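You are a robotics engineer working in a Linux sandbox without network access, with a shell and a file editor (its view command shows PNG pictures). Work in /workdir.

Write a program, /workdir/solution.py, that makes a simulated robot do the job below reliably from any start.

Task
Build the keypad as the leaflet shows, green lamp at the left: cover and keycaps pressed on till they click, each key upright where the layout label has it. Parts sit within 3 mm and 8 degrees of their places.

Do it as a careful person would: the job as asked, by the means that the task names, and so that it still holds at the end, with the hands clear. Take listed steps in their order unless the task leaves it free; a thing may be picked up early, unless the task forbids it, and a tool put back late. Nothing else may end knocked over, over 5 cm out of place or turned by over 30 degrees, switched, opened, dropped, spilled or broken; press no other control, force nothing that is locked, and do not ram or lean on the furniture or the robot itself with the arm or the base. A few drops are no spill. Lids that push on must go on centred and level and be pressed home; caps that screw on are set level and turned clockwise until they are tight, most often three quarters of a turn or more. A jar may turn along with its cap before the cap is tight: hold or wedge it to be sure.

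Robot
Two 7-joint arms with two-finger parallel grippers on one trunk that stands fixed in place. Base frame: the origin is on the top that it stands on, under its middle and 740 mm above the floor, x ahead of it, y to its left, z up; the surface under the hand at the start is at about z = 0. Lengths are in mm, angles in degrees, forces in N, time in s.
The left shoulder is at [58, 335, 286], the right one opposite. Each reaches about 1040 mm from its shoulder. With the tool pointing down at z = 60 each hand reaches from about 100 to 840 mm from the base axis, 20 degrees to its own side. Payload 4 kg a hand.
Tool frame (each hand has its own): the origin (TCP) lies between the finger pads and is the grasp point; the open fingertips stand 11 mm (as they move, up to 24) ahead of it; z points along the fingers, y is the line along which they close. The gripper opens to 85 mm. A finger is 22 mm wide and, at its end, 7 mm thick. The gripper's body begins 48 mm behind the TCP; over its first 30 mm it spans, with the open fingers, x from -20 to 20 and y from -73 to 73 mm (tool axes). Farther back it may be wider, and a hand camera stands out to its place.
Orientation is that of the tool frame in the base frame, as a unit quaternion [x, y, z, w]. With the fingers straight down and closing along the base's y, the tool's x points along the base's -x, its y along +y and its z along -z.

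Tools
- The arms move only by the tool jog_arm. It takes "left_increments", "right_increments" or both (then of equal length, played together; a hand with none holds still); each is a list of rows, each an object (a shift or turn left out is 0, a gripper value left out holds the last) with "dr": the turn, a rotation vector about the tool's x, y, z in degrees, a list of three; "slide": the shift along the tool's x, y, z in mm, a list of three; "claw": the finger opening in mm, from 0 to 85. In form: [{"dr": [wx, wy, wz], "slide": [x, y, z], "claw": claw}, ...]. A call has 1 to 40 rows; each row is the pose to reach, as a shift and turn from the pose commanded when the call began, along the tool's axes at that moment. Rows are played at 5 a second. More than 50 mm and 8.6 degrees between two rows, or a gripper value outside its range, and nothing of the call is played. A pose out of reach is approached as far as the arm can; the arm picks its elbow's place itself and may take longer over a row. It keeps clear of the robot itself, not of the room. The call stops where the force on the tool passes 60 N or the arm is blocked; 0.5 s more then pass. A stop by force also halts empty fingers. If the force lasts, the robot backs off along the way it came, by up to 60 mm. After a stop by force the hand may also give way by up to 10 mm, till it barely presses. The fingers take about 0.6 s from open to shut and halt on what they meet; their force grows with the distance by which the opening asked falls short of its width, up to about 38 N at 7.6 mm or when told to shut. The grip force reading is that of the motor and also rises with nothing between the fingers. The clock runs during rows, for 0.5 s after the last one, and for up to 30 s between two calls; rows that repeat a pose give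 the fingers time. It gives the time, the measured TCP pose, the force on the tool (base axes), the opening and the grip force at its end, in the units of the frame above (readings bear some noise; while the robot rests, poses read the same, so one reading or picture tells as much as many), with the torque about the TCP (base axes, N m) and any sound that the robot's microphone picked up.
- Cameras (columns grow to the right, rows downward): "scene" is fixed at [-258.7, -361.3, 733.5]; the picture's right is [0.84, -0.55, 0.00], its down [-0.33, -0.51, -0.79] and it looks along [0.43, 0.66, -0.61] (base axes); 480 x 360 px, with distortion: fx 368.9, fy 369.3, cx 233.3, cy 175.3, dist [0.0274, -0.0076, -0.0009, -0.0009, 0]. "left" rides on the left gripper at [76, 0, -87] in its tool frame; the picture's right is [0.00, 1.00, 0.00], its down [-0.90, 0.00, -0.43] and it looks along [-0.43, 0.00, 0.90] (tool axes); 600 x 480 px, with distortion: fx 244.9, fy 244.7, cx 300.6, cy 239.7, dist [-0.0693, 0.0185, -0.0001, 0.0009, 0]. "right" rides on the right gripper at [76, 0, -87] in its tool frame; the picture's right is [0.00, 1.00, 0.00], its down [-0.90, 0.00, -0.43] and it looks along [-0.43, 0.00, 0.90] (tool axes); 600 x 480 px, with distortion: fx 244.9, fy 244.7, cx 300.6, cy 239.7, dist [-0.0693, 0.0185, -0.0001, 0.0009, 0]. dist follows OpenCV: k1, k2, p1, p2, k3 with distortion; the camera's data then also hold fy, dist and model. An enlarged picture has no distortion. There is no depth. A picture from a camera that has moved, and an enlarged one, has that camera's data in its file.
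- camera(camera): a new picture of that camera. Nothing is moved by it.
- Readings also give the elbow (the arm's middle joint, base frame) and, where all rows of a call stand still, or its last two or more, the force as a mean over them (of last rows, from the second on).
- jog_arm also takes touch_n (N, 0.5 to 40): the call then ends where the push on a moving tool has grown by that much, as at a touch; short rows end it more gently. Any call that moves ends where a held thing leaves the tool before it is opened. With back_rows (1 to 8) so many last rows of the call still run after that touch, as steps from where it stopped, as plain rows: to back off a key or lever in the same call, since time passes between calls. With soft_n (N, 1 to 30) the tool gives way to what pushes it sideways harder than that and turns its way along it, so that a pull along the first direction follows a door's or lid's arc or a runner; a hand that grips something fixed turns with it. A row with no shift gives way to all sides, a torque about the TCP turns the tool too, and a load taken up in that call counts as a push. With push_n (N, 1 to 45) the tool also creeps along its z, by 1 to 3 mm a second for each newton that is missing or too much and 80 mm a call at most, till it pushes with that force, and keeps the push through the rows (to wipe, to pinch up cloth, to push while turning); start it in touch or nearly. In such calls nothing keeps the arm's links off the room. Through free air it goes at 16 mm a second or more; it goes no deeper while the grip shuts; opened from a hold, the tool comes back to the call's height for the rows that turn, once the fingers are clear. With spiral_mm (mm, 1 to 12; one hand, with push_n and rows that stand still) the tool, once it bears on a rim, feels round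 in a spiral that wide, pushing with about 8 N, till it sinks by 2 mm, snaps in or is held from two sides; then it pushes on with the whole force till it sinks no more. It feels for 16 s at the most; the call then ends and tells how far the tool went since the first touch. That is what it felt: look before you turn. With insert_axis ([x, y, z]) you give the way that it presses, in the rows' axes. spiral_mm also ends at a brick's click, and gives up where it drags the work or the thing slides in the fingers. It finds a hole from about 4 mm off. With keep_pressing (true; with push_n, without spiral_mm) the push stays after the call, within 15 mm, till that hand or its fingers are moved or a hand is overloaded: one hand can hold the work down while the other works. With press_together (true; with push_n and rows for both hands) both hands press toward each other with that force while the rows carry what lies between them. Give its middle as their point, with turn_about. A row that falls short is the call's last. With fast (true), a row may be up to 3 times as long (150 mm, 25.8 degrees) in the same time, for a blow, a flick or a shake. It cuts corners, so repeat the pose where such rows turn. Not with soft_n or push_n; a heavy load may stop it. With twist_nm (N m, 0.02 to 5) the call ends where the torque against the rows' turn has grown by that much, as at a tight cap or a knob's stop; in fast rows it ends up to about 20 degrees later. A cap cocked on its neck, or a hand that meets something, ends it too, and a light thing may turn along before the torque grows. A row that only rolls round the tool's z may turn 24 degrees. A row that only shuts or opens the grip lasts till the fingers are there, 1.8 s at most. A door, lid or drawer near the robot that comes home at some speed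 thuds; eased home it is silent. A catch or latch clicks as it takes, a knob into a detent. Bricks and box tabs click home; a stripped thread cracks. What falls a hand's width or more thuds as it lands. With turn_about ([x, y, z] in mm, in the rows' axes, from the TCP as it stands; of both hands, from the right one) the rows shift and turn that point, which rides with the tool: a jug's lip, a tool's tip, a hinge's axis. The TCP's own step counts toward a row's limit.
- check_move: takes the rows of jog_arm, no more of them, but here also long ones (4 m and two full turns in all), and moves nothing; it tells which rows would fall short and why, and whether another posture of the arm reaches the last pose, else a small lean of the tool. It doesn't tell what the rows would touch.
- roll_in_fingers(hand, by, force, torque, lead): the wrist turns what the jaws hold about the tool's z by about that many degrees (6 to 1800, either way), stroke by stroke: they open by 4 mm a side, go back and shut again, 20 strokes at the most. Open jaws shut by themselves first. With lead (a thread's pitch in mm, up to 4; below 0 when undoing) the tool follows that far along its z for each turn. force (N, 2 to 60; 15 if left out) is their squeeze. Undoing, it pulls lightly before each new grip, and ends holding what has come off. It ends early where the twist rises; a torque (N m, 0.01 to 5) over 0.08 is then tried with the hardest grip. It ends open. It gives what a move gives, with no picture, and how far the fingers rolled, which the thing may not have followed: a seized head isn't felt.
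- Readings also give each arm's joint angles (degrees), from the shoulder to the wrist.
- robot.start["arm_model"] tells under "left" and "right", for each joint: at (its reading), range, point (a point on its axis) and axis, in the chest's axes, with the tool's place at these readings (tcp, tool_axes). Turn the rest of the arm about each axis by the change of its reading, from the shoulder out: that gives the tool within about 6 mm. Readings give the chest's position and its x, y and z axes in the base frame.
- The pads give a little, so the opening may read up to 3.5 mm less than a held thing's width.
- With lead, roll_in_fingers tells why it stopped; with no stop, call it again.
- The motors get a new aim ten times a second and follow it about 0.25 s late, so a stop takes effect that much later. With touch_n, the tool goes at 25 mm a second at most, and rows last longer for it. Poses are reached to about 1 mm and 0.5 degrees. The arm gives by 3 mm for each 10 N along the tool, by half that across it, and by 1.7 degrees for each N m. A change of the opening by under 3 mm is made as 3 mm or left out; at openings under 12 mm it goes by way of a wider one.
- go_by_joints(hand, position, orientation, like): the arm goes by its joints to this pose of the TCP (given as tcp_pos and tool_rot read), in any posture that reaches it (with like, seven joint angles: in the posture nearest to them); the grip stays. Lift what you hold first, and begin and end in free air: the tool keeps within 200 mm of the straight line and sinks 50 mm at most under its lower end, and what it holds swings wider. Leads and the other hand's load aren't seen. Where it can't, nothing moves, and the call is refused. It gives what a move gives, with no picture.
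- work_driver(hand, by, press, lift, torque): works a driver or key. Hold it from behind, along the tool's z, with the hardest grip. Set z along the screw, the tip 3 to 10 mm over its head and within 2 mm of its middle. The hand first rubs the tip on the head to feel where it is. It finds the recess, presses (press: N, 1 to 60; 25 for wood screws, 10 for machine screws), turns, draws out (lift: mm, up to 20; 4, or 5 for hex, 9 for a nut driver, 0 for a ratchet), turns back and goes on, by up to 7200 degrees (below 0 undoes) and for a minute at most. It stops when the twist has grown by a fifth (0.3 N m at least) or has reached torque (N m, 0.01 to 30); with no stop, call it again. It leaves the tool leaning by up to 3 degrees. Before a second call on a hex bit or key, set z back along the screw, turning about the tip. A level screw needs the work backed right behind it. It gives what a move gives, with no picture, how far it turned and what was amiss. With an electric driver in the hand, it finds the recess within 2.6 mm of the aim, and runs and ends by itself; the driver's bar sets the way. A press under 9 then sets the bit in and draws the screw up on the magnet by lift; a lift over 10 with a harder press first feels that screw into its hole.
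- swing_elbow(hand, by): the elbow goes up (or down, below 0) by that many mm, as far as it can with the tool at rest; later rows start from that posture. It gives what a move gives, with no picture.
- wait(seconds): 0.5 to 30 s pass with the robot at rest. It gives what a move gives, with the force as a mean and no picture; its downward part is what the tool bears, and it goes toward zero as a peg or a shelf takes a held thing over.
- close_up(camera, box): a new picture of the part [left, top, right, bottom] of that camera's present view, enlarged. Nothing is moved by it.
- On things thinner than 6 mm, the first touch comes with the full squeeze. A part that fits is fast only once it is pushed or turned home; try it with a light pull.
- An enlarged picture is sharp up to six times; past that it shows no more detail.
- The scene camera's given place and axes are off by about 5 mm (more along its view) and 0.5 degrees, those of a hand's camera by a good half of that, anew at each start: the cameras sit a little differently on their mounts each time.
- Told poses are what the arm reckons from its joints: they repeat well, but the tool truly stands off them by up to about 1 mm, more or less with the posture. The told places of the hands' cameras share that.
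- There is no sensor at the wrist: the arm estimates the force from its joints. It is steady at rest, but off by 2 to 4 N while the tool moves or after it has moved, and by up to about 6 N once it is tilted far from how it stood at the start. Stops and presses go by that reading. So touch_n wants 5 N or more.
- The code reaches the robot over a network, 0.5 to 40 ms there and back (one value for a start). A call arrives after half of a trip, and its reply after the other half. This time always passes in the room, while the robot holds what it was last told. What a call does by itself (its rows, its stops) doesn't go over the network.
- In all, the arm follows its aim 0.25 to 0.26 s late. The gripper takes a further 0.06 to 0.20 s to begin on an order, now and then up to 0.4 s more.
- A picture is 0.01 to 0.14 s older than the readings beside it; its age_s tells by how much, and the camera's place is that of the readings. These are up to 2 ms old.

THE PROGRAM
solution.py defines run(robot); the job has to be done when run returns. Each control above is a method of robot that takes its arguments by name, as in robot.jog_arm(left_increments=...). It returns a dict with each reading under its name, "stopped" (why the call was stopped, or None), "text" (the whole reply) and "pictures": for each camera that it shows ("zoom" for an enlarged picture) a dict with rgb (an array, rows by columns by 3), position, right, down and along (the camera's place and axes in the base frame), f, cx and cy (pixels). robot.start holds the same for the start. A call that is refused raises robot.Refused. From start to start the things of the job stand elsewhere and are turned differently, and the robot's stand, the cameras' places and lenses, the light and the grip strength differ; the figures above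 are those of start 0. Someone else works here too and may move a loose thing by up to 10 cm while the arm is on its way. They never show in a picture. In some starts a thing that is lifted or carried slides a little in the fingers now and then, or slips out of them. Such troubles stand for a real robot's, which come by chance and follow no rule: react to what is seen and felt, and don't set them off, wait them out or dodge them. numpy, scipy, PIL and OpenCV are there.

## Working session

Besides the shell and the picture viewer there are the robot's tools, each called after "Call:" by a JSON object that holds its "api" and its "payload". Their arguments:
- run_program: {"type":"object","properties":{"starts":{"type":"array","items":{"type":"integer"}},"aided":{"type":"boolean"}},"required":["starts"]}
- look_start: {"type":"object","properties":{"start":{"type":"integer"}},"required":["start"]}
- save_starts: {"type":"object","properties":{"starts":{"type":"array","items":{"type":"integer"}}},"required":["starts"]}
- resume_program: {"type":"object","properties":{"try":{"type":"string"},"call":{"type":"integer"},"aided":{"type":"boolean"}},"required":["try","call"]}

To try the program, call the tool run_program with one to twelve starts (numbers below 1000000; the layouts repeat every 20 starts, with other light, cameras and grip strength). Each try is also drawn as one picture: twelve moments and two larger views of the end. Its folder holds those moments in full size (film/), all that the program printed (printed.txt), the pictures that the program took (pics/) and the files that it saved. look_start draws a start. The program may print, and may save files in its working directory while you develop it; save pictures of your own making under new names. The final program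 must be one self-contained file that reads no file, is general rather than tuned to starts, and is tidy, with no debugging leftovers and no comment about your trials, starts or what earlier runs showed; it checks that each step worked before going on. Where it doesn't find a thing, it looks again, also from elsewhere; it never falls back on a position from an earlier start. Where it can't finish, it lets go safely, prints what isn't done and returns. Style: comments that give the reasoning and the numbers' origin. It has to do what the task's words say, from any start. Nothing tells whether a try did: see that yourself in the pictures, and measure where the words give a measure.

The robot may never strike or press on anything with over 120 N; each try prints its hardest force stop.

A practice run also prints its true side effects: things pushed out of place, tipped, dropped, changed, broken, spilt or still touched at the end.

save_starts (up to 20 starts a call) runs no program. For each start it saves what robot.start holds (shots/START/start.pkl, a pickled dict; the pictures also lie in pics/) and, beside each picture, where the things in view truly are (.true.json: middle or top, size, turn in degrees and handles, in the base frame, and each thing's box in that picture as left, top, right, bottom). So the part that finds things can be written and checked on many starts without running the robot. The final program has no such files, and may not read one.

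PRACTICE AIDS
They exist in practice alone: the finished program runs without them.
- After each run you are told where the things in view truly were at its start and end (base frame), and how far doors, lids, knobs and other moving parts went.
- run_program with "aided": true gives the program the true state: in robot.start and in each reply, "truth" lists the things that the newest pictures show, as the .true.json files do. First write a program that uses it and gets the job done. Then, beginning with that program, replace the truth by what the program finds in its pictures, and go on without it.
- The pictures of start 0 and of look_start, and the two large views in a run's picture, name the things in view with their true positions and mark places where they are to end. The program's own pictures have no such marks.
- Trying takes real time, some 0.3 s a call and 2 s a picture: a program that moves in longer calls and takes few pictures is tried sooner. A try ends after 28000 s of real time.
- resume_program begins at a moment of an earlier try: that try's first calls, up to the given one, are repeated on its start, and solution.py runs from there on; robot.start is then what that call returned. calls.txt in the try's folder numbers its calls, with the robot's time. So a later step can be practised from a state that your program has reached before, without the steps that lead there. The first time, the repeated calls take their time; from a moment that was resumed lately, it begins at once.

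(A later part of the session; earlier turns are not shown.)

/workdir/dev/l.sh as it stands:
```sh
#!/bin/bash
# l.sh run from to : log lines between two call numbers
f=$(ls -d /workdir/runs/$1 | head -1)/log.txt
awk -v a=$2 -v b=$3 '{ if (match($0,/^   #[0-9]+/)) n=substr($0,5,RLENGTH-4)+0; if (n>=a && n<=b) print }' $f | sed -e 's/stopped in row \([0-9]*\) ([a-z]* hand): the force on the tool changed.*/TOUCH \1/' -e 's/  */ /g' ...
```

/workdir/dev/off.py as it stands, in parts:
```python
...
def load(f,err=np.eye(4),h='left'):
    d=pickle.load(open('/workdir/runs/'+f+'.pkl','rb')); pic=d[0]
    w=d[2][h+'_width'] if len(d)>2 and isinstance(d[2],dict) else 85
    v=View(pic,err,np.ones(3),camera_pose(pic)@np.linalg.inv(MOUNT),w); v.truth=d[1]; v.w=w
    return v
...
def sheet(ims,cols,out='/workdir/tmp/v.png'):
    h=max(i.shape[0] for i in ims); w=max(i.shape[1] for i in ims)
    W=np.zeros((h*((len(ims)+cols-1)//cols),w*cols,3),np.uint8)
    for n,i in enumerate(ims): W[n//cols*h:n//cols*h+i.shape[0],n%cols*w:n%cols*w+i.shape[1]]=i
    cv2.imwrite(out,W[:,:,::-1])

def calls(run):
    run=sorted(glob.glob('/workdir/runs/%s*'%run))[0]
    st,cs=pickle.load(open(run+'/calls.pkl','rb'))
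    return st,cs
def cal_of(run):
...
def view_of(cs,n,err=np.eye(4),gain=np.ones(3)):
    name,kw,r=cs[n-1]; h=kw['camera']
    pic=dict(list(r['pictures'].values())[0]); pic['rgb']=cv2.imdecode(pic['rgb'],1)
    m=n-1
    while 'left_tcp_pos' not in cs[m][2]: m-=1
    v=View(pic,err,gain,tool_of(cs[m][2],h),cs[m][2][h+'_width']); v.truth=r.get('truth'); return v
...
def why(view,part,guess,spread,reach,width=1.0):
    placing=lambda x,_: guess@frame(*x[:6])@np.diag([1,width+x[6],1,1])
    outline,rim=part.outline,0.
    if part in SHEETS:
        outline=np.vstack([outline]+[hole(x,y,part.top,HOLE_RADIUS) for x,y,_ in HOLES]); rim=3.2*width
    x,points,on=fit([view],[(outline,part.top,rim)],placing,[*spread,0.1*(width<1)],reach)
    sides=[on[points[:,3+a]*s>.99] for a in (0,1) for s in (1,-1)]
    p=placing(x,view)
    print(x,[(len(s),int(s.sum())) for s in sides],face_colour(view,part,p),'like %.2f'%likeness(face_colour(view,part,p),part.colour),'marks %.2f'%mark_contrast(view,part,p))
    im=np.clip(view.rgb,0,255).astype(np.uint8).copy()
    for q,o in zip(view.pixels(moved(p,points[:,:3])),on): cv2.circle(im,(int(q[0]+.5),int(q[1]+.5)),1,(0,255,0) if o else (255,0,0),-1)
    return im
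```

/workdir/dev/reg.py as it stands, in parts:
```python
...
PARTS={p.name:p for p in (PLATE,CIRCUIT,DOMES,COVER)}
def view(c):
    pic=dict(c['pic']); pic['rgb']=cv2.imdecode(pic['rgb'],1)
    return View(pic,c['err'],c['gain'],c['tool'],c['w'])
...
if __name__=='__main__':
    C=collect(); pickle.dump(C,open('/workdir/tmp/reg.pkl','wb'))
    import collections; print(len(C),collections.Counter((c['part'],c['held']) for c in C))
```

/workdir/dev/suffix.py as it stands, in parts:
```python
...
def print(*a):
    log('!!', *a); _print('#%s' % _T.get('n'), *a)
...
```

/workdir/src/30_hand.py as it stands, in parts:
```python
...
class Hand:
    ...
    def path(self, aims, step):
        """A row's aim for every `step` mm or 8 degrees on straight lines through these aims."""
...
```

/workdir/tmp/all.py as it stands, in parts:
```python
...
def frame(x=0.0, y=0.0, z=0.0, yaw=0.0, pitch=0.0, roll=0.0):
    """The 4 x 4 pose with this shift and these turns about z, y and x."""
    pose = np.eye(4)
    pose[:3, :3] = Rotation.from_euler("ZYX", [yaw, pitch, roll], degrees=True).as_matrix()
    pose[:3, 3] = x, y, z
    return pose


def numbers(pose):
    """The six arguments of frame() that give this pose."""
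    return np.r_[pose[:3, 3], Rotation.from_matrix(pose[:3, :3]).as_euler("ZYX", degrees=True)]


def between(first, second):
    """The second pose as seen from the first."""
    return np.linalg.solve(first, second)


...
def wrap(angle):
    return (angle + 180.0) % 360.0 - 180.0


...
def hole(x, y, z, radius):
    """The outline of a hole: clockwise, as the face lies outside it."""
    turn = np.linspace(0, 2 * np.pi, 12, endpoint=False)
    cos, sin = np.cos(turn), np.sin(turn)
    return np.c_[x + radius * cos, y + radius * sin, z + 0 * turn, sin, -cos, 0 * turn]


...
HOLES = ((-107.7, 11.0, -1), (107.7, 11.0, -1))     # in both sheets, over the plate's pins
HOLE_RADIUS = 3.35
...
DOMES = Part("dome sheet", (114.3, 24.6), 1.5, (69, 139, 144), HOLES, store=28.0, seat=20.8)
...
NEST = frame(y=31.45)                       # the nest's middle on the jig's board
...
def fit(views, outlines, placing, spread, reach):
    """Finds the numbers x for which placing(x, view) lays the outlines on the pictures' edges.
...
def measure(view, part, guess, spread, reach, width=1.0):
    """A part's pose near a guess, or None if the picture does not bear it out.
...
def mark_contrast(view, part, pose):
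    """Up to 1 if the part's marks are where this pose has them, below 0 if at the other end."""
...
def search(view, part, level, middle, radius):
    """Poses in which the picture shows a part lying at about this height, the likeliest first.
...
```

```bash
cd /workdir; grep -n "^==\|^!!" runs/046_start27/log.txt; dev/l.sh 046_start27 92 140 260
```

```text
14:== calibrating on the jig
47:== laying the back plate
114:== laying the circuit sheet
152:== laying the dome sheet
267:!! Stopped: the dome sheet was not found. Not done: laying the dome sheet, and all that follows it.
 #92 t=154.6 r swing_elbow [ 369.6 187.6 116.9 -188.61 -9.53] F [1.1, -0.4, -2.3] w 64.1 0.0 j [64, 53, 20, 60, -25, 75, -51] right hand out of reach, approached as far as the arm can: row 1
 #93 t=157.7 r 13 [ 382.6 186.3 71.3 -270.79 -12.18] F [0.2, -1.6, 0.6] w 64.1 0.0 j [74, 51, 36, 82, -46, 52, -113] 
 #94 t=159.0 r swing_elbow [ 382.5 186.5 71.5 -270.79 -12.18] F [0.1, 0.3, -1.6] w 64.1 0.2 j [66, 48, 21, 82, -32, 46, -122] right hand out of reach, approached as far as the arm can: row 1
 #95 close_up [103, 70, 500, 388]
 measure circuit sheet 5 [383.87 231.09 27.35 -91.17 -0.18 -0.35] ('vs guess', array([-0.18, 0.75, -0.73, -0.01, -0.39, 0.12])) [([382.0, 230.0, 28.0], -91.0, 0, [28.0, 29.0])]
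 #96 t=161.6 r 10 [ 383.2 187.2 46.3 -271.33 -12.26] F [0.7, -2.3, -0.1] w 64.1 0.0 j [66, 50, 20, 83, -34, 43, -122] 
 #97 t=162.9 r 2 [ 383.2 187.3 46.4 -271.33 -12.26] F [0.7, -2.3, -0.2] w 49.3 19.1 j [66, 50, 20, 83, -34, 43, -122] 
 #98 t=164.4 r 5 [ 382.9 187. 58.7 -271.33 -12.26] F [1.3, 0.1, -1.4] w 49.3 18.7 j [66, 49, 21, 83, -33, 44, -122] 
 #99 t=166.9 r 10 [ 275.9 -105.2 60.5 -270.39 -11.69] F [-0.1, 0.0, -0.4] w 49.3 19.6 j [39, 26, 3, 138, -49, 14, -79] 
 #100 close_up [45, 14, 550, 418]
 measure circuit sheet 8 [276.12 -61.18 41.11 -89.81 -0.68 -0.58] ('vs guess', array([-0.43, -0.01, 0.09, 0.57, -0.37, -0.37])) [([275.0, -62.0, 42.0], -90.0, 1, [41.0, 44.0])]
 sight_jig [ 0.81 0.42 -0.29 -0.01]
 #101 t=167.9 r 2 [ 276.3 -105.7 48.1 -270.2 -12.18] F [-0.1, 0.5, 0.6] w 49.3 18.8 j [32, 28, -5, 139, -54, 9, -73] 
 #102 close_up [47, 12, 554, 418]
 measure circuit sheet 8 [276.65 -61.88 29.24 -89.84 -0.22 -0.23] ('vs guess', array([ 0.37, 0.11, 0.15, -0.21, -0.03, -0.17])) [([275.0, -62.0, 30.0], -90.0, 0, [30.0, 31.0])]
 sight_jig [ 0.28 0.02 -0.16 0.02]
 #103 t=168.9 r 2 [ 276.1 -106.9 48. -270.88 -12.75] F [0.3, -0.3, 0.2] w 49.3 19.0 j [30, 28, -7, 139, -55, 9, -72] 
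 #104 t=169.8 r 2 [ 276. -106.6 47.9 -270.31 -12.18] F [0.6, 0.2, -1.0] w 49.3 19.3 j [32, 28, -4, 139, -54, 10, -74] 
 #105 t=172.1 r 9 [ 275.8 -106.7 43.2 -270.31 -12.18] F [-0.8, 0.4, -1.1] w 49.3 19.0 j [31, 29, -7, 139, -55, 8, -72] 
 #106 t=173.2 r 2 [ 275.8 -106.6 43.2 -270.31 -12.18] F [-0.8, 0.3, -0.9] w 58.0 0.1 j [31, 29, -7, 139, -55, 8, -72] 
 #107 t=174.7 r 5 [ 275.7 -105.6 58. -270.31 -12.18] F [0.7, -0.9, -2.0] w 58.0 0.0 j [36, 26, 0, 139, -51, 13, -76] 
 #108 t=176.8 r 8 [ 245.1 -84.4 90.6 -225.03 -0.92] F [1.6, -1.0, -1.5] w 85.3 0.0 j [63, 22, 14, 130, -13, 29, -84] 
 #109 t=179.0 r 8 [ 215.5 -63.2 90.6 -180.24 9.98] F [1.6, -0.3, -1.7] w 85.3 0.1 j [80, 21, 14, 134, 11, 22, -77] 
 #110 close_up [79, 0, 517, 350]
 measure circuit sheet 8 [275.58 -61.26 20.25 -89.97 -0.01 0.28] ('vs guess', array([-1.26, -1.04, 0.7 , 0.09, -0.01, 0.28])) [([275.0, -62.0, 20.0], -90.0, 0, [20.0, 21.0])]
 measure circuit sheet 8 [275.57 -61.25 20.25 -89.97 -0.02 0.38] ('vs guess', array([-0.01, -0. , 0. , 0. , -0.01, 0.09])) [([275.0, -62.0, 20.0], -90.0, 0, [20.0, 21.0])]
 sight_jig [-0.08 -0.17 -0.22 -0.02]
== laying the dome sheet
 measure dome sheet 8 [298.64 236.4 30.06 91.11 -0.69 0.02] ('vs guess', array([-1.87, -1.13, 2.06, 1.11, -0.69, 0.02])) [([300.0, 234.0, 31.0], -89.0, 0, [28.0, 34.0])]
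 measure dome sheet 8 [298.67 236.28 30.23 91.11 -0.66 -0. ] ('vs guess', array([-0.12, -0.03, 0.17, 0. , 0.03, -0.02])) [([300.0, 234.0, 31.0], -89.0, 0, [28.0, 34.0])]
 #111 t=182.0 r 10 [ 235.4 236.6 103. -179.75 9.98] F [2.1, -1.2, 0.7] w 85.3 0.2 j [82, 47, 9, 74, 3, 56, -78] 
 #112 close_up [82, 0, 518, 349]
 measure dome sheet 8 [300.83 235.49 28.33 -89.19 -0.01 0.18] ('vs guess', array([ 0.86, 2.15, -1.89, -0.3 , -0.67, 0.18])) [([300.0, 234.0, 31.0], -89.0, 0, [28.0, 34.0])]
 measure dome sheet 8 [300.83 235.59 28.32 -89.19 -0.09 0.24] ('vs guess', array([-0.1 , 0. , -0.01, -0. , -0.08, 0.06])) [([300.0, 234.0, 31.0], -89.0, 0, [28.0, 34.0])]
 sight_jig [-0.69 -0.05 -0.11 -0.01]
 #113 t=184.2 r 8 [ 269. 213.5 97.1 -224.67 -0.96] F [1.2, -1.7, 0.0] w 64.1 0.1 j [76, 48, 14, 74, -13, 59, -104] 
 #114 t=186.3 r 8 [ 300.9 191.2 72.9 -269.16 -11.7 ] F [1.8, -1.2, 0.4] w 64.1 0.1 j [73, 44, 19, 90, -30, 41, -128] 
 #115 close_up [99, 70, 497, 389]
 measure dome sheet 5 [301.57 234.92 27.42 -89.18 -0.18 0.17] ('vs guess', array([ 0.68, 0.72, -0.91, 0.01, -0.09, -0.07])) [([300.0, 234.0, 31.0], -89.0, 0, [28.0, 34.0])]
 #116 t=188.9 r 10 [ 302.4 190.2 48.9 -269.08 -11.69] F [-0.6, -1.2, -0.1] w 64.1 0.0 j [72, 46, 18, 91, -31, 38, -126] 
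 #117 t=191.1 r 2 [ 302.6 190.1 48.7 -269.08 -11.69] F [-0.7, -0.8, -0.4] w 24.9 6.5 j [72, 46, 18, 91, -31, 38, -126] stopped in row 2 (right hand): the held thing left the tool; the commanded pose is now the measured one
 #118 t=192.0 r 2 [ 302.6 190.1 48.7 -269.08 -11.69] F [-0.6, -1.2, -0.6] w 24.9 6.6 j [72, 46, 18, 91, -31, 38, -126] 
 #119 t=193.5 r 5 [ 303.1 190. 60.9 -269.08 -11.69] F [-0.5, -1.3, -1.6] w 24.4 6.9 j [73, 45, 18, 91, -31, 39, -127] 
 #120 t=196.0 r 10 [ 275.1 -107.1 60.9 -270. -12.02] F [0.4, 0.1, 0.3] w 24.4 6.5 j [36, 25, 0, 139, -47, 13, -80] 
 #121 close_up [51, 23, 544, 418]
 measure dome sheet 8 [275.72 -61.14 39.97 -89.97 -0.1 0.18] ('vs guess', array([-1.01, 0.62, 0.1 , 0.03, -0.12, 0.18])) [([274.0, -62.0, 43.0], -90.0, 0, [40.0, 47.0])]
 sight_jig [-0.18 0.66 -0.33 -0. ]
 #122 t=197.0 r 2 [ 276.4 -106.6 48.1 -270.08 -11.85] F [0.8, 1.5, 0.6] w 24.4 6.3 j [32, 28, -5, 139, -50, 9, -77] 
 #123 close_up [51, 22, 548, 420]
 measure dome sheet 8 [276.96 -60.8 27.21 -89.99 0.01 0.03] ('vs guess', array([ 0.09, -0.11, 0.17, 0.06, 0.28, -0.14])) [([275.0, -61.0, 31.0], -90.0, 0, [27.0, 34.0])]
 sight_jig [ 0.25 -0.08 -0.05 -0.01]
 #124 t=198.1 r 2 [ 276.4 -106.9 50. -270.02 -12.02] F [0.1, 0.8, -0.4] w 24.4 6.1 j [32, 28, -5, 139, -50, 10, -77] 
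 #125 t=199.0 r 2 [ 276.2 -107.7 48.7 -270.49 -11.94] F [-0.3, 0.5, -2.6] w 24.4 6.7 j [32, 28, -5, 139, -51, 9, -77] 
 #126 t=199.9 r 2 [ 276.1 -107.5 49.8 -270. -11.86] F [0.7, 0.4, -1.2] w 24.4 6.3 j [32, 28, -5, 139, -50, 10, -77] 
 #127 t=200.8 r 2 [ 276.3 -107.8 48.4 -270. -11.86] F [2.1, -0.9, -0.1] w 24.4 6.4 j [32, 28, -5, 139, -50, 9, -77] 
 #128 t=201.9 r 2 [ 275.9 -107.4 49.3 -270.49 -11.94] F [0.9, -1.1, 0.6] w 62.1 0.0 j [32, 28, -5, 139, -51, 9, -77] 
 #129 t=203.4 r 5 [ 275.6 -107.5 64.6 -270.57 -11.93] F [-0.3, 0.2, 1.4] w 62.3 0.1 j [37, 25, 1, 138, -47, 14, -81] 
 #130 t=205.5 r 8 [ 245.7 -83.3 90.6 -225.03 -0.93] F [0.9, -1.8, -0.1] w 85.3 0.1 j [61, 22, 12, 130, -12, 29, -85] 
 #131 t=207.6 r 8 [ 215. -61.9 92.3 -180.11 9.98] F [1.2, 0.6, 0.8] w 85.3 0.2 j [79, 21, 12, 134, 13, 23, -79] 
 #132 close_up [81, 0, 519, 350]
 #133 t=211.5 r 14 [311.7 -18.1 202.3 -88.21 7.05] F [0.3, -0.9, -0.1] w 85.3 0.0 j [28, 18, -24, 108, 4, 50, 39] 
 #134 t=214.8 r 14 [341.3 -61.5 301. -0.03 9.76] F [-1.3, -0.5, -0.2] w 85.3 0.2 j [8, 23, -45, 87, 8, 83, 127] 
 #135 t=215.9 r swing_elbow [340.4 -61.5 301.4 -0.02 9.76] F [-0.2, -2.3, 0.4] w 85.3 0.0 j [15, 20, -34, 87, 4, 82, 132] right hand out of reach, approached as far as the arm can: row 1
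 #136 camera 
 measure dome sheet 8 [274.62 -61.63 25.21 89.86 -0.73 -0.13] ('vs guess', array([ 0.1 , 1.9 , -0.79, -0.14, -0.73, -0.13])) [([275.0, -62.0, 29.0], -90.0, 14, [21.0, 38.0])]
 measure dome sheet 8 [274.62 -61.87 25.13 89.86 -1.1 -0.25] ('vs guess', array([-0.24, 0. , -0.07, -0. , -0.37, -0.12])) [([275.0, -62.0, 29.0], -90.0, 14, [21.0, 38.0])]
 #137 t=217.8 r swing_elbow [340.9 -61.8 300.9 -0.01 9.87] F [0.9, -0.9, 0.5] w 85.3 0.0 j [29, 18, -13, 88, -3, 82, 139] right hand out of reach, approached as far as the arm can: row 1
 #138 t=219.9 r 8 [ 336. -62.4 97.1 -359.99 10.1 ] F [-1.3, -1.3, -0.5] w 85.3 0.1 j [30, 33, -12, 108, 0, 48, 139] 
 #139 close_up [87, 0, 523, 349]
 measure dome sheet 8 [274.6 -61.77 24.16 89.88 -0.71 0.06] ('vs guess', array([-0.04, 1.92, 10.16, -0.12, -0.71, 0.06])) [([275.0, -62.0, 29.0], -90.0, 14, [21.0, 38.0])]
 measure dome sheet 8 [274.62 -61.89 25. 89.86 -1.1 -0.04] ('vs guess', array([-0.11, -0.01, 0.85, -0.01, -0.39, -0.1 ])) [([275.0, -62.0, 29.0], -90.0, 14, [21.0, 38.0])]
 #140 t=221.8 r 4 [ 337.1 -61.6 97.1 -359.99 10.1 ] F [0.0, -2.1, 0.8] w 85.3 0.0 j [30, 33, -12, 107, 0, 48, 139] 
```

```bash
cd /workdir; cat > tmp/h7.py <<'E'
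import sys,re; sys.path.insert(0,'/workdir/dev')
from off import *
r='046_start27'
st,cs=calls(r); cal=cal_of(r); print([numbers(c[0]) for c in cal])
ims=[]
for n in (123,132,139,136):
    v=view_of(cs,n,cal[-1][0]); ims.append(np.clip(v.rgb,0,255).astype(np.uint8))
sheet(ims,2)
E
python3 tmp/h7.py; dev/l.sh 046_start27 140 160 220 | grep -v swing; dev/l.sh 046_start27 26 75 200 | grep -v "swing\|measure\|sight"
```

```text
[array([0.49, 0.52, 0.58, 0.44, 0.2 , 0.36]), array([-0.34,  1.9 , -1.34,  0.38, -0.08,  0.56])]
 #140 t=221.8 r 4 [ 337.1 -61.6 97.1 -359.99 10.1 ] F [0.0, -2.1, 0.8] w 85.3 0.0 j [30, 33, -12, 107, 0, 48, 139] 
 #141 close_up [85, 0, 522, 349]
 measure dome sheet 8 [275.17 -65.33 10.96 89.73 0.26 0.04] ('vs guess', array([-3.6 , 1.35, 10.96, -0.27, 0.26, 0.04])) [([275.0, -62.0, 29.0], -90.0, 14, [21.0, 38.0])]
 measure dome sheet 8 [274.78 -62.5 19.81 89.72 0.58 0.04] ('vs guess', array([ 2.79, 0.4 , 8.86, -0.01, 0.32, 0. ])) [([275.0, -62.0, 29.0], -90.0, 14, [21.0, 38.0])]
 #142 t=223.6 r 4 [ 336.1 -62.4 91.6 -360. 10.1] F [0.9, -0.5, -0.9] w 85.3 0.1 j [30, 34, -12, 108, 0, 47, 139] 
 #143 close_up [80, 0, 517, 349]
 #144 t=225.8 r 8 [403.6 -63.1 300.8 -0.01 9.87] F [1.2, -1.6, -0.7] w 85.3 0.1 j [25, 25, -13, 78, -1, 86, 142] 
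 #145 camera 
 measure dome sheet 8 [274.88 -60.46 24.06 89.97 0.23 -1.02] ('vs guess', array([ 1.27, 1.64, -1.94, -0.03, 0.23, -1.02])) [([275.0, -62.0, 29.0], -90.0, 14, [21.0, 38.0])]
 measure dome sheet 8 [274.49 -60.2 24.04 90.05 0.56 -2.87] ('vs guess', array([ 0.25, 0.38, -0.01, 0.08, 0.32, -1.85])) [([275.0, -62.0, 29.0], -90.0, 14, [21.0, 38.0])]
 #146 t=228.4 r 8 [336.7 -59.4 96.4 -0.01 9.87] F [1.8, -0.2, 0.9] w 85.3 0.0 j [30, 33, -13, 108, 1, 48, 138] 
 #147 close_up [81, 0, 513, 345]
 measure dome sheet 8 [271.2 -66.71 6.67 89.65 -0.05 0.48] ('vs guess', array([-4.98, -0.68, 6.67, -0.35, -0.05, 0.48])) [([275.0, -62.0, 29.0], -90.0, 14, [21.0, 38.0])]
 measure dome sheet 8 [271.3 -66.72 7.22 89.63 -0.18 0.55] ('vs guess', array([-0.01, -0.1 , 0.55, -0.02, -0.13, 0.08])) [([275.0, -62.0, 29.0], -90.0, 14, [21.0, 38.0])]
 #148 t=231.4 r 8 [225.3 -61.4 281.5 -0.09 22.01] F [-0.7, -1.3, -0.6] w 85.3 0.1 j [28, 15, -19, 99, -11, 82, 135] 
 #149 camera 
 measure dome sheet 8 [275.4 -61.92 25.66 89.91 -0.61 -1.23] ('vs guess', array([-0.19, 1.12, -0.34, -0.09, -0.61, -1.23])) [([275.0, -62.0, 29.0], -90.0, 14, [21.0, 38.0])]
 measure dome sheet 8 [275.43 -62.08 25.43 89.95 -0.94 -2.17] ('vs guess', array([-0.16, -0.02, -0.23, 0.03, -0.33, -0.94])) [([275.0, -62.0, 29.0], -90.0, 14, [21.0, 38.0])]
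 #150 t=234.0 r 8 [ 337.2 -61.8 96.6 -359.79 10.21] F [1.6, -0.4, 0.5] w 85.3 0.2 j [29, 33, -13, 107, 1, 48, 138] 
 #151 close_up [85, 0, 519, 347]
 measure dome sheet 8 [275.71 -61.96 24.57 90.01 -0.77 -1.19] ('vs guess', array([-0.23, 0.8 , 10.57, 0.01, -0.77, -1.19])) [([275.0, -62.0, 29.0], -90.0, 14, [21.0, 38.0])]
 measure dome sheet 8 [275.46 -62.15 25.35 89.99 -1.08 -2.1 ] ('vs guess', array([-0.18, 0.23, 0.79, -0.02, -0.32, -0.91])) [([275.0, -62.0, 29.0], -90.0, 14, [21.0, 38.0])]
 #152 t=235.9 r 4 [337.3 -62.5 97. -0.33 9.87] F [0.0, 0.2, 0.0] w 85.3 0.1 j [30, 33, -13, 108, 1, 48, 138] 
 #153 close_up [86, 0, 521, 348]
 #154 t=239.1 r 11 [ 333.5 188.6 308.2 -360. -3.21] F [1.8, -0.3, -0.2] w 85.3 0.1 j [59, 39, -10, 50, 10, 90, 113] 
 #155 camera 
 measure dome sheet 8 [274.84 -63.14 20.57 89.61 1.32 0.17] ('vs guess', array([-1.41, -1.33, -5.43, -0.39, 1.32, 0.17])) [([275.0, -62.0, 29.0], -90.0, 14, [21.0, 38.0])]
 measure dome sheet 8 [274.91 -63.84 19.28 89.59 1.68 0.09] ('vs guess', array([-0.67, -0.07, -1.3 , -0.02, 0.36, -0.08])) [([275.0, -62.0, 29.0], -90.0, 14, [21.0, 38.0])]
 #156 t=242.2 r 11 [ 336.9 -64. 91.6 -359.66 9.87] F [-0.3, 1.6, 0.0] w 85.3 0.0 j [30, 33, -12, 108, 0, 47, 139] 
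 #157 close_up [78, 0, 515, 350]
 measure dome sheet 8 [275.09 -64.19 17.46 89.68 1.1 -0.3 ] ('vs guess', array([ 3.54, 1.43, 3.46, -0.32, 1.1 , -0.3 ])) [([275.0, -62.0, 29.0], -90.0, 14, [21.0, 38.0])]
 measure dome sheet 8 [274.99 -64.08 18.38 89.62 1.53 -0.47] ('vs guess', array([ 0.09, 0.1 , 0.92, -0.05, 0.43, -0.17])) [([275.0, -62.0, 29.0], -90.0, 14, [21.0, 38.0])]
 #158 t=244.0 r 4 [337.5 -63.7 90. -0.23 10.44] F [1.3, 0.1, 0.5] w 85.3 0.1 j [30, 34, -12, 108, 0, 47, 139] 
 #159 close_up [77, 0, 513, 348]
 #160 t=247.6 r 13 [ 375.1 -183.9 199.8 -86.67 -3.17] F [1.0, -0.8, -1.1] w 85.3 0.0 j [38, 14, 14, 113, 0, 55, 68] 
 #26 t=44.5 l 12 [ 238.9 -161.3 95.4 -254.79 -28.21] F [2.3, 0.8, 0.0] w 85.3 0.1 j [69, 63, -6, 48, 6, 98, 1] 
 #27 close_up [122, 0, 475, 282]
 #28 t=46.8 l 9 [ 260.8 -167.7 107.7 -307.68 -15.31] F [1.7, -1.8, -1.2] w 85.3 0.1 j [68, 49, -14, 72, 23, 72, 40] 
 #30 t=50.0 l 9 [ 281. -173.3 119.7 -0.23 -3.44] F [1.4, -1.0, -1.5] w 85.3 0.1 j [51, 46, -32, 81, 30, 60, 91] 
 #32 close_up [141, 20, 456, 272]
 #33 t=53.4 l 7 [ 330.9 -62.5 121. -359.89 22.26] F [0.3, -1.4, -0.8] w 85.3 0.0 j [33, 47, -22, 80, -1, 70, 130] 
 #35 close_up [115, 21, 484, 316]
 calibrate [0.49 0.52 0.58 0.44 0.2 0.36] [274.59 -63.18 0. -90.14 0. 0. ]
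 #37 t=57.4 l 5 [262.9 -63.5 93.8 -0.09 9.87] F [1.1, -0.1, -0.2] w 85.3 0.1 j [49, 37, -12, 99, -2, 49, 123] 
 #38 close_up [125, 29, 473, 308]
== laying the back plate
 #39 t=61.0 l 11 [ 232. 77.6 100.6 -296.94 -6.29] F [1.5, -0.4, -1.9] w 85.3 0.0 j [73, 22, 16, 126, -1, 35, 60] 
 #40 t=63.5 l 10 [ 54.6 177.4 127.1 -239.8 -16.35] F [0.8, 0.2, -1.5] w 85.3 0.1 j [101, 11, 24, 141, -13, 46, -7] 
 #41 close_up [81, 0, 500, 334]
 #42 t=67.3 l 11 [ 204.1 430.1 199.3 -206.69 -30.13] F [1.2, 0.7, -0.1] w 85.3 0.2 j [44, 15, 61, 129, 8, 66, 41] 
 #44 t=71.1 l 10 [ 198.3 730.2 299.4 -180. 0.11] F [0.4, -1.7, -0.5] w 85.3 0.1 j [-32, 22, 57, 90, -19, 78, 90] 
 #46 t=76.7 r 13 [ 281.2 -359.2 161.3 -183.69 -18.3 ] F [0.5, 0.1, -0.6] w 85.3 0.1 j [-8, 16, -2, 123, 2, 60, 2] 
 #47 t=79.9 r 12 [ 181. -63.9 137. -179.88 9.98] F [1.6, -0.5, -1.5] w 85.3 0.1 j [74, 12, -1, 132, 18, 34, -90] 
 #48 close_up [100, 2, 500, 322]
 #49 t=82.5 r 10 [ 231.2 -31.4 120.8 -115.86 9.78] F [-0.4, 0.3, 0.5] w 85.3 0.0 j [42, 18, -22, 130, 16, 24, -12] 
 #50 t=84.8 r 9 [274.2 -2.9 108.5 -60. 9.99] F [-0.8, -0.5, 1.5] w 85.3 0.1 j [18, 34, -45, 117, 25, 36, 44] 
 #52 close_up [152, 42, 444, 276]
 #53 t=90.4 r 15 [ 253.8 40.6 99.6 -161.69 -3.84] F [0.1, -1.0, 1.4] w 85.3 0.0 j [77, 33, 24, 107, -21, 48, -23] 
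 #55 t=94.9 r 14 [ 235.5 79.8 90.6 -254.89 -16.17] F [1.4, -0.6, -1.3] w 85.3 0.0 j [75, 31, 22, 118, -49, 32, -90] 
 #56 close_up [136, 9, 472, 278]
 #57 t=97.8 r 12 [ 237.9 -61. 93. -175.91 -22.4 ] F [0.6, -1.6, -0.1] w 85.3 0.0 j [50, 33, 9, 113, -22, 55, -21] 
 #58 t=100.5 r 11 [ 240.6 -186.8 95. -104.98 -27.89] F [1.1, 1.0, -0.2] w 85.3 0.0 j [54, 30, 2, 122, 12, 54, 14] 
 #59 close_up [126, 1, 477, 282]
 #60 t=102.9 r 9 [ 261.7 -180.9 107.5 -52.35 -15.73] F [1.1, -2.0, -2.3] w 85.3 0.1 j [48, 18, -8, 136, 31, 35, 45] 
 #61 t=105.2 r 9 [ 282. -174.5 118.8 -0.34 -2.98] F [-0.6, 2.2, -1.2] w 85.3 0.1 j [3, 17, -40, 135, 25, 32, 116] 
 #63 close_up [140, 22, 455, 274]
 #64 t=108.5 r 7 [ 332.3 -62.5 121.3 -359.93 22.26] F [0.7, 1.1, 0.3] w 85.3 0.0 j [16, 40, -29, 97, 4, 64, 136] 
 #66 close_up [118, 21, 486, 315]
 calibrate [-0.34 1.9 -1.34 0.38 -0.08 0.56] [275.97 -61.84 0. -90.2 0. 0. ]
 #67 t=114.0 r 13 [218.6 59.2 105.4 -81.98 1.36] F [0.1, -0.3, 0.1] w 63.2 0.1 j [89, 32, 30, 110, -24, 43, 53] 
 #69 t=118.3 r 13 [ 105.4 179.6 48.4 -164.37 -19.76] F [0.5, -0.1, 0.8] w 63.2 0.0 j [92, 54, 32, 83, -44, 70, -30] 
 #71 close_up [101, 46, 501, 366]
 #72 t=122.4 r 11 [ 105.3 181.3 22.9 -164.37 -19.76] F [0.5, 0.3, 0.5] w 63.2 0.1 j [83, 54, 15, 82, -33, 61, -37] 
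 #73 t=123.5 r 2 [ 105.3 181.3 23.3 -163.77 -19.67] F [0.9, -0.2, 1.1] w 56.0 33.6 j [83, 54, 15, 82, -33, 61, -36] 
 #74 t=125.0 r 5 [ 106. 182.1 35.3 -163.77 -19.67] F [1.0, -1.3, -1.7] w 56.0 32.9 j [83, 53, 15, 82, -33, 63, -37] 
 #75 t=127.5 r 9 [ 224.7 158. 101.9 -128.35 -20.05] F [-0.7, -1.2, 0.1] w 56.0 33.8 j [73, 53, 12, 65, -14, 83, -9] 
```

View /workdir/tmp/v.png

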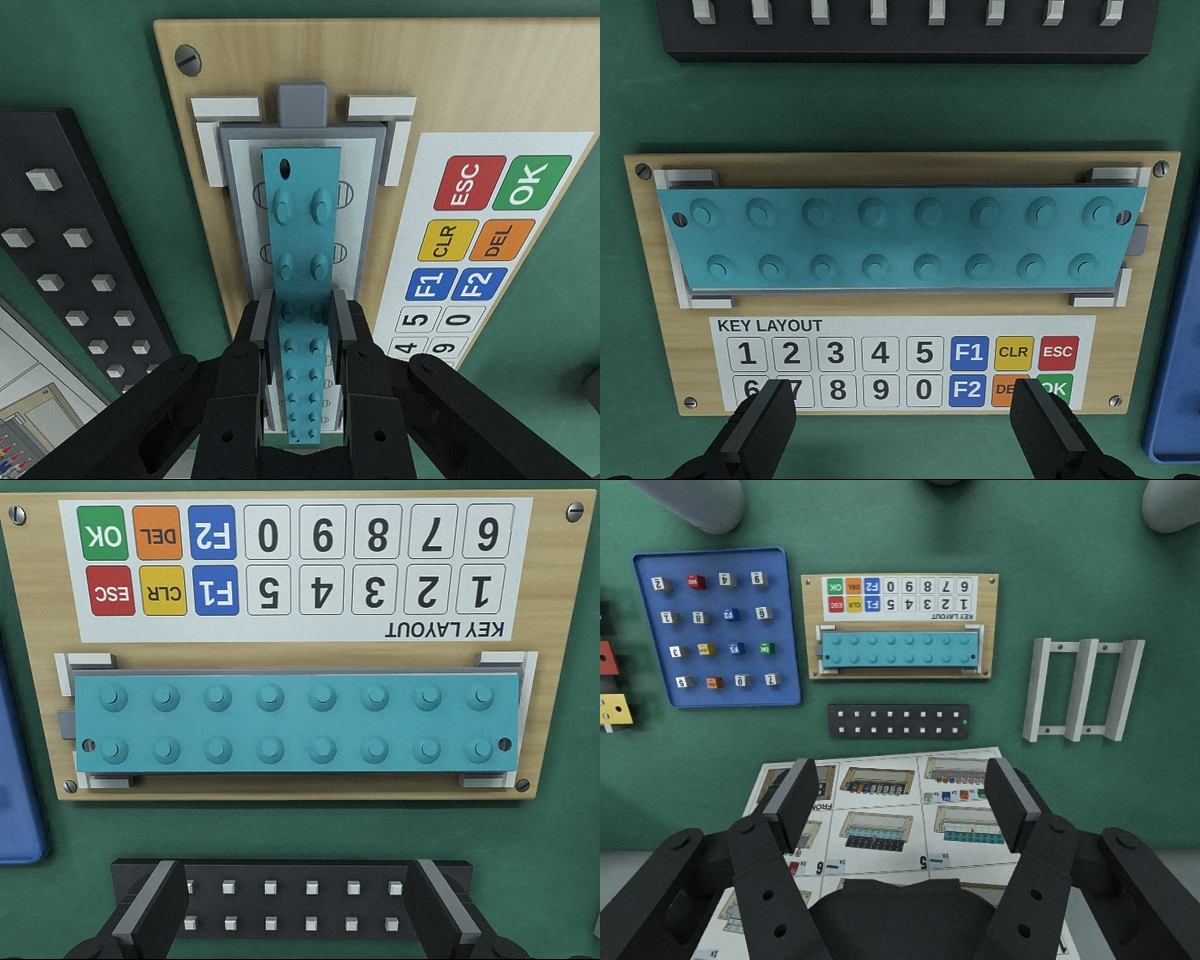

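```bash
cd /workdir; python3 dev/reg.py; cat > tmp/h8.py <<'E'
import sys,re,warnings; warnings.simplefilter('ignore'); sys.path.insert(0,'/workdir/dev')
from reg import *
def fit1(v,part,guess,spread):
    placing=lambda x,_: guess@frame(*x[:6])
    outline=np.vstack([part.outline]+[hole(x,y,part.top,HOLE_RADIUS) for x,y,_ in HOLES])
    x,points,on=fit([v],[(outline,part.top,3.2)],placing,spread,8)
    return guess@frame(*x),on.mean()
def two(v,part,g,sp):
    g,_=fit1(v,part,g,sp); return fit1(v,part,g,sp)
r='046_start27'; st,cs=calls(r); err,jig=cal_of(r)[-1]
g=jig@NEST@frame(z=20.8)
for n in (132,139,143,147,153):
    v=view_of(cs,n,err)
    for name,gg,sp in (('old',g,(10,10,6,5,2,2)),('wide',g,(10,10,6,5,2,10)),('hung',g@frame(z=5,roll=12),(10,10,6,5,2,2)),('hungwide',g@frame(z=3,roll=7),(10,10,6,5,2,8))):
        p,q=two(v,DOMES,gg,sp); print(n,name,numbers(between(g,p)),'%.2f'%q,'marks %.2f'%mark_contrast(v,DOMES,p))
C=pickle.load(open('/workdir/tmp/reg.pkl','rb'))
for c in C:
    if c['part'] in('dome sheet','circuit sheet') and not c['held'] and c['reach']==8 and np.linalg.norm((c['guess']-c['jig']@NEST)[:2,3])<15 and c['run']!=r:
        part=PARTS[c['part']]; v=view(c); g=c['jig']@NEST@frame(z=part.seat)
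        res=[two(v,part,gg,sp) for gg,sp in ((g,(10,10,6,5,2,2)),(g@frame(z=3,roll=7),(10,10,6,5,2,8)),(g@frame(z=5,roll=12),(10,10,6,5,2,2)))]
        ns=[numbers(between(g,p)) for p,_ in res]
        if abs(ns[0]-ns[1]).max()>1.0 or abs(ns[0][2])>1.5:
            print(c['run'],c['n'],c['part'][:4],*['%s %.2f'%(n.round(1),q) for n,(_,q) in zip(ns,res)],re.sub(r'\.0','',c['truth'])[-22:])
E
OMP_NUM_THREADS=1 python3 tmp/h8.py 2>&1 | sed 's/  */ /g' | cut -c1-220
```

```text
1145 Counter({('back plate', False): 234, ('dome sheet', False): 200, ('cover', False): 181, ('circuit sheet', False): 142, ('back plate', True): 123, ('cover', True): 103, ('dome sheet', True): 82, ('circuit sheet', True): 80})
132 old [1.22 0.13 3.17 0.13 0.96 0.23] 0.66 marks 0.45
132 wide [-1.07 -0.13 5.96 -0.08 -0.36 14. ] 0.88 marks 0.96
132 hung [-1.07 -0.13 5.95 -0.08 -0.37 13.91] 0.88 marks 0.96
132 hungwide [-1.07 -0.13 5.96 -0.08 -0.36 13.99] 0.88 marks 0.96
139 old [-1.15 1.02 1.36 -0.11 -0.32 0.06] 0.61 marks 0.28
139 wide [-0.8 0.62 5.91 -0.09 -0.18 13.21] 0.85 marks 0.99
139 hung [-0.8 0.62 5.91 -0.09 -0.19 13.16] 0.85 marks 0.99
139 hungwide [-0.8 0.62 5.92 -0.09 -0.18 13.21] 0.85 marks 0.99
143 old [-0.94 1.19 1.38 -0.11 -0.22 0.11] 0.60 marks 0.24
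143 wide [-0.62 0.74 5.92 -0.09 -0.18 13.33] 0.86 marks 0.99
143 hung [-0.63 0.74 5.92 -0.09 -0.18 13.27] 0.86 marks 0.99
143 hungwide [-0.62 0.74 5.92 -0.09 -0.18 13.33] 0.86 marks 0.99
147 old [-0.88 1.11 1.23 -0.1 -0.26 -0.1 ] 0.61 marks 0.28
147 wide [-0.79 0.66 5.86 -0.09 -0.18 13.2 ] 0.85 marks 0.98
147 hung [-0.79 0.66 5.86 -0.09 -0.18 13.16] 0.85 marks 0.98
147 hungwide [-0.79 0.66 5.86 -0.09 -0.18 13.2 ] 0.85 marks 0.98
153 old [-1.01 0.93 1.06 -0.12 -0.35 -0.08] 0.61 marks 0.25
153 wide [-0.64 0.59 5.69 -0.07 -0.11 13.31] 0.84 marks 0.98
153 hung [-0.64 0.59 5.69 -0.07 -0.11 13.25] 0.84 marks 0.98
153 hungwide [-0.64 0.59 5.69 -0.07 -0.11 13.31] 0.84 marks 0.98
028_start3 72 dome [ 1.6 -1.4 3.9 -0. 0.2 8.3] 0.84 [ 1.7 -1.3 4. -0. 0.3 8.9] 0.85 [ 1.7 -1.3 4. -0. 0.3 8.9] 0.85 ], -90, 10, [21, 35])]
028_start3 81 dome [ 3.7 -2.6 1.8 -0.9 -0.9 -0.3] 0.18 [ 4.7 -2.9 1.5 -1. -0.7 -6.1] 0.26 [ 3.9 -2.4 2.6 -1.5 0. 11.6] 0.08 7], -87, 2, [21, 33])]
038_start17 92 dome [ 1.7 0.1 -3.5 -0.1 0.2 1.8] 0.63 [-4.2 1.7 5. -0.1 0.2 10.7] 0.86 [-4.2 1.7 5. -0.1 0.2 10.7] 0.86 ], -90, 10, [21, 35])]
038_start17 97 dome [ 1.7 -0. -4. -0.1 0.3 1.4] 0.62 [-4.3 1.6 5. -0.1 0.2 10.8] 0.86 [-4.3 1.6 5. -0.1 0.2 10.9] 0.86 ], -90, 10, [21, 35])]
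038_start17 104 dome [-1. 0.6 4.5 -0.1 0.9 8.5] 0.85 [-0.7 0.7 4.7 -0.2 1.1 9.3] 0.83 [-0.7 0.6 4.6 -0.2 1.1 9.4] 0.82 ], -90, 10, [21, 35])]
038_start18 193 circ [-0.8 -0.4 2.6 0.5 1.7 0.1] 0.86 [-0.8 -0.4 2.6 0.5 1.7 0.1] 0.86 [ 6.2 1.7 12.7 0.5 1.7 10.7] 0.64 4], -89, 2, [20, 28])]
038_start18 231 dome [-1.6 -1.8 2.9 0.1 -0. 9. ] 0.83 [-1.6 -1.8 3. 0.1 -0. 9.2] 0.83 [-1.6 -1.8 3. 0.1 -0. 9.2] 0.82 7], -90, 9, [20, 34])]
038_start18 241 dome [-1.5 -1.6 2.8 0. -0. 8.6] 0.85 [-1.6 -1.6 2.8 0. -0.1 8.9] 0.84 [-1.6 -1.6 2.8 0. -0.1 8.9] 0.84 7], -90, 9, [20, 34])]
038_start18 251 dome [-1.7 -1.6 2.8 0. -0. 8.6] 0.85 [-1.7 -1.6 2.8 0. -0. 8.9] 0.84 [-1.7 -1.6 2.8 0. -0. 8.9] 0.84 7], -90, 9, [20, 34])]
038_start18 261 dome [-1.4 -1.2 2.7 0. 0. 8.5] 0.84 [-1.4 -1.2 2.7 0. -0. 8.8] 0.84 [-1.4 -1.2 2.7 0. -0. 8.8] 0.84 7], -90, 9, [20, 34])]
038_start18 269 dome [-1.4 -1.2 2.8 0. -0. 8.4] 0.84 [-1.4 -1.2 2.8 0.1 -0.1 8.7] 0.84 [-1.4 -1.2 2.8 0. -0.1 8.8] 0.84 7], -90, 9, [20, 34])]
038_start18 279 dome [-1.3 -1.1 2.9 0. -0.2 8.4] 0.84 [-1.3 -1.1 2.9 0.1 -0.2 8.7] 0.84 [-1.4 -1.1 3. 0.1 -0.2 8.7] 0.84 7], -90, 9, [20, 34])]
038_start18 289 dome [-1. -1.1 2.8 0. 0. 8.3] 0.85 [-1. -1.1 2.8 0. 0. 8.6] 0.84 [-1. -1.1 2.8 0. 0. 8.7] 0.84 7], -90, 9, [20, 34])]
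038_start18 299 dome [-1.2 -1.4 2.7 -0. 0. 8.2] 0.86 [-1.3 -1.4 2.7 -0. -0. 8.5] 0.85 [-1.3 -1.4 2.7 -0. -0. 8.5] 0.85 7], -90, 9, [20, 34])]
038_start31 136 dome [ 3.8 1. 4.9 -0. 0.6 8.6] 0.81 [ 3.6 1.2 4.9 -0. 0.4 10.2] 0.80 [ 3.4 1.2 4.9 0. 0.3 10.3] 0.81 ], -90, 10, [21, 35])]
044_start19 100 dome [-2.6 0.3 4.1 -0.4 -0.1 9.5] 0.84 [-2.7 0.3 4.1 -0.3 -0.1 9.9] 0.84 [-2.7 0.3 4.1 -0.3 -0.1 9.9] 0.84 ], -90, 10, [21, 35])]
045_start49 84 circ [-0.5 2.2 4.7 -0.2 0.1 0.3] 0.48 [-0.6 2.2 4.7 -0.2 0.1 0.3] 0.48 [-0.5 2.4 6.1 -0.2 -0.3 12. ] 0.33 8], -90, 0, [28, 29])]
```

```bash
cd /workdir; cat > tmp/h9.py <<'E'
import sys,re,warnings; warnings.simplefilter('ignore'); sys.path.insert(0,'/workdir/dev')
from reg import *
import multiprocessing as mp
C=[c for c in pickle.load(open('/workdir/tmp/reg.pkl','rb')) if not c['held'] and c['reach']==8]
def one(c):
    part=PARTS[c['part']]; v=view(c); out=[]
    for sp in (2,10):
        p=c['guess']
        for _ in range(2):
            if p is not None: p=measure(v,part,p,(10,10,6,5,2,sp),8)
        out.append(np.full(6,np.nan) if p is None else numbers(p))
    return out
cv2.setNumThreads(1)
with mp.Pool(2) as P: R=np.array(P.map(one,C))
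for name in PARTS:
    I=[i for i,c in enumerate(C) if c['part']==name and re.search(r'\], -?\d+\.0, 0,',c['truth'])]
    print(name,len(I),'roll sd',np.nanstd(R[I,:,5],0),'p98',np.nanpercentile(abs(R[I,:,5]),98,axis=0),'nan',np.isnan(R[I,:,0]).sum(0))
for i,c in enumerate(C):
    d=R[i,0]-R[i,1]; d[3]=wrap(d[3])
    if not abs(d).max()<1.2 and not np.isnan(R[i]).all(): print(c['run'],c['n'],c['part'][:5],R[i,0].round(1),R[i,1].round(1),re.sub(r'\.0','',c['truth'])[-42:])
E
OMP_NUM_THREADS=1 python3 tmp/h9.py 2>&1 | sed 's/  */ /g' | cut -c1-200; dev/l.sh 038_start18 229 253 200 | grep -v "swing\|sight"
```

```text
back plate 168 roll sd [1.3 1.62] p98 [3.27 3.75] nan [44 45]
circuit sheet 95 roll sd [0.33 0.35] p98 [0.59 0.62] nan [2 2]
dome sheet 125 roll sd [0.58 0.64] p98 [1.64 1.77] nan [1 0]
cover 121 roll sd [0.46 0.51] p98 [1.62 1.84] nan [0 0]
028_start12 38 back [325.3 288.7 12.2 -89.9 0.1 1.6] [325.5 288.2 13. -89.9 0.1 2.8] [([325, 282, 19], -90, 0, [12, 27])]
028_start2 43 back [324.4 188.5 12.6 -90. 0.3 1.8] [324.6 188.1 13.4 -90. 0.2 3.1] [([325, 182, 19], -90, 0, [12, 27])]
028_start3 72 dome [nan nan nan nan nan nan] [322.7 284.8 24.7 -90.6 0.3 8.9] [([324, 284, 28], -90, 10, [21, 35])]
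028_start9 49 back [275.5 537.8 13. 89.8 -0. -2.3] [nan nan nan nan nan nan] [([275, 531, 19], -90, 0, [12, 27])]
038_start13 75 back [325.1 87.6 11. -90. 0.4 1.9] [325.4 86.9 12.2 -90. 0.4 3.5] [([325, 82, 19], -90, 0, [12, 27])]
038_start15 40 back [ 71.3 490.4 -0.2 20.1 -0.3 1.4] [ 71. 490.3 -0.3 20.1 -0.6 3.1] [([77, 492, 7], 20, 0, [0, 15])]
038_start15 62 back [324.8 288.6 12.6 -89.9 0. 2. ] [325.1 287.7 13.6 -89.9 0. 3.4] [([325, 282, 19], -90, 0, [12, 27])]
038_start17 92 dome [nan nan nan nan nan nan] [328.6 392.5 25.8 -90.3 0.2 10.7] [([326, 391, 28], -90, 10, [21, 35])]
038_start17 114 dome [nan nan nan nan nan nan] [326.8 387.9 21.5 -90.3 0.2 -0.1] [([325, 386, 24], -90, 0, [21, 26])]
038_start18 151 back [322.3 392.6 14.4 -90.6 1.5 0.8] [nan nan nan nan nan nan] [([326, 385, 22], -91, 1, [12, 33])]
044_start19 57 back [324.2 239.4 12.7 -90.3 -0.1 1.9] [324.4 238.8 13.5 -90.3 -0.1 3.2] [([325, 232, 19], -90, 0, [12, 27])]
046_start45 61 back [324.9 -11.6 12.6 -89.8 0.2 2.1] [325.3 -12.2 13.7 -89.8 -0. 4. ] [([325, -18, 19], -90, 0, [12, 27])]
 #229 t=311.8 l 8 [ 301.3 368.3 96.5 -225.65 -11.43] F [0.1, 0.5, 0.8] w 85.2 0.1 j [-16, 22, -21, 133, 25, 38, 20] 
 #230 t=313.9 l 8 [ 280.6 391.1 105.3 -180. -2.86] F [-1.1, 0.5, 1.2] w 85.2 0.2 j [-26, 15, -13, 139, 8, 30, 6] 
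 #231 close_up [71, 0, 529, 366]
 measure dome sheet 8 [319.83 390.29 23.41 -89.96 0.18 6.88] ('vs guess', array([ 1.24, -4.16, 2.89, -0.04, 0.18, 6.88])) [([323.0, 389.0, 27.0], -90.0, 9, [20.0, 34.0])]
 #232 t=315.3 l 4 [ 319.5 390.4 68.8 -180. -0.23] F [-2.1, 1.4, 1.7] w 0.0 28.6 j [-21, 23, -10, 138, 12, 20, 0] 
 #233 t=316.2 l 2 [ 318.5 390.4 57.7 -180. 0.11] F [-2.6, 3.1, 0.8] w 0.0 28.9 j [-21, 25, -9, 138, 12, 17, 1] 
 #234 t=317.1 l 2 [ 320.1 391.1 57.9 -179.89 0. ] F [-1.2, 2.1, 0.9] w 0.0 28.6 j [-20, 25, -9, 138, 13, 17, 0] 
 #235 t=318.1 l 2 [ 319.5 389.9 57.8 -179.89 0. ] F [-0.8, 2.7, 1.1] w 0.0 28.3 j [-20, 25, -9, 138, 13, 17, 0] 
 #236 t=318.9 l 2 [ 319.5 389.9 56.7 -179.89 0. ] F [-0.1, 3.0, 1.5] w 0.0 28.7 j [-20, 25, -8, 138, 13, 17, 0] 
 #237 t=322.1 l 19 [ 319.7 390.7 51. -179.89 0. ] F [-0.3, 2.3, 2.9] w 0.0 28.8 j [-19, 26, -8, 139, 13, 16, 0] TOUCH 13
 #238 t=325.2 l 13 [ 324.8 389.2 51.5 -179.89 0. ] F [-1.4, 2.6, 5.8] w 0.0 29.0 j [-19, 26, -8, 138, 13, 16, -1] 
 #239 t=326.9 l 6 [ 324.7 389.5 70.8 -179.89 0. ] F [-0.6, 0.6, 1.8] w 0.0 29.0 j [-21, 23, -10, 137, 11, 21, 1] 
 #240 t=328.4 l 5 [ 276. 390. 107.3 -179.77 -2.75] F [-0.8, 1.2, 1.3] w 85.2 0.0 j [-26, 14, -14, 139, 7, 30, 7] 
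 #241 close_up [63, 0, 537, 379]
 measure dome sheet 8 [319.94 390.59 23.55 -89.84 -0.08 8.65] ('vs guess', array([-0.3 , 0.13, 0.13, 0.15, -0.25, 1.77])) [([323.0, 389.0, 27.0], -90.0, 9, [20.0, 34.0])]
 #242 t=330.0 l 5 [ 319.6 391.2 69.8 -180.34 -0.46] F [-0.4, 0.7, 1.6] w 0.0 31.3 j [-22, 23, -10, 137, 11, 21, 2] 
 #243 t=330.9 l 2 [ 319.2 390.2 57.4 -179.77 0.23] F [-0.1, 2.7, 1.8] w 0.0 31.1 j [-20, 25, -8, 139, 12, 17, 0] 
 #244 t=331.8 l 2 [ 319.6 391.2 57.2 -179.77 0.34] F [-0.7, 2.0, 0.9] w 0.0 31.3 j [-20, 25, -8, 138, 12, 17, 0] 
 #245 t=332.7 l 2 [ 320. 390.8 58.7 -179.77 -0.23] F [-0.2, 1.9, 1.0] w 0.0 31.4 j [-20, 25, -8, 138, 12, 18, 0] 
 #246 t=333.6 l 2 [ 319.5 390.7 57.3 -179.77 0.11] F [-0.5, 0.8, 1.2] w 0.0 31.3 j [-21, 25, -9, 138, 12, 17, 1] 
 #247 t=336.9 l 19 [ 319.7 390.5 50.8 -179.77 0.11] F [-0.8, 0.4, 2.2] w 0.0 28.7 j [-20, 26, -8, 139, 12, 16, 1] TOUCH 14
 #248 t=340.0 l 13 [ 324.5 389.2 51.6 -179.77 0.11] F [0.5, 1.3, 2.3] w 0.0 28.7 j [-20, 27, -8, 138, 12, 16, 0] 
 #249 t=341.7 l 6 [ 324.2 388.9 70.8 -179.77 0.11] F [0.0, 1.3, 0.0] w 0.0 31.1 j [-22, 23, -11, 137, 11, 21, 2] 
 #250 t=343.2 l 5 [ 275.9 390.7 107.9 -179.77 -3.32] F [0.6, 1.6, -0.2] w 85.2 0.1 j [-26, 14, -13, 139, 8, 31, 6] 
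 #251 close_up [62, 0, 543, 384]
 measure dome sheet 8 [319.97 390.71 23.59 -89.86 -0.04 8.87] ('vs guess', array([-0.12, 0.03, 0.03, -0.02, 0.04, 0.22])) [([323.0, 389.0, 27.0], -90.0, 9, [20.0, 34.0])]
 #252 t=344.8 l 5 [ 319.7 389.8 70. -179.89 0.23] F [-1.5, 0.6, 1.0] w 0.0 31.0 j [-21, 23, -10, 138, 11, 20, 2] 
 #253 t=345.7 l 2 [ 319.6 390.7 57.7 -179.77 -0.46] F [0.4, 1.7, -0.4] w 0.0 31.6 j [-20, 25, -9, 138, 12, 18, 1] 
```

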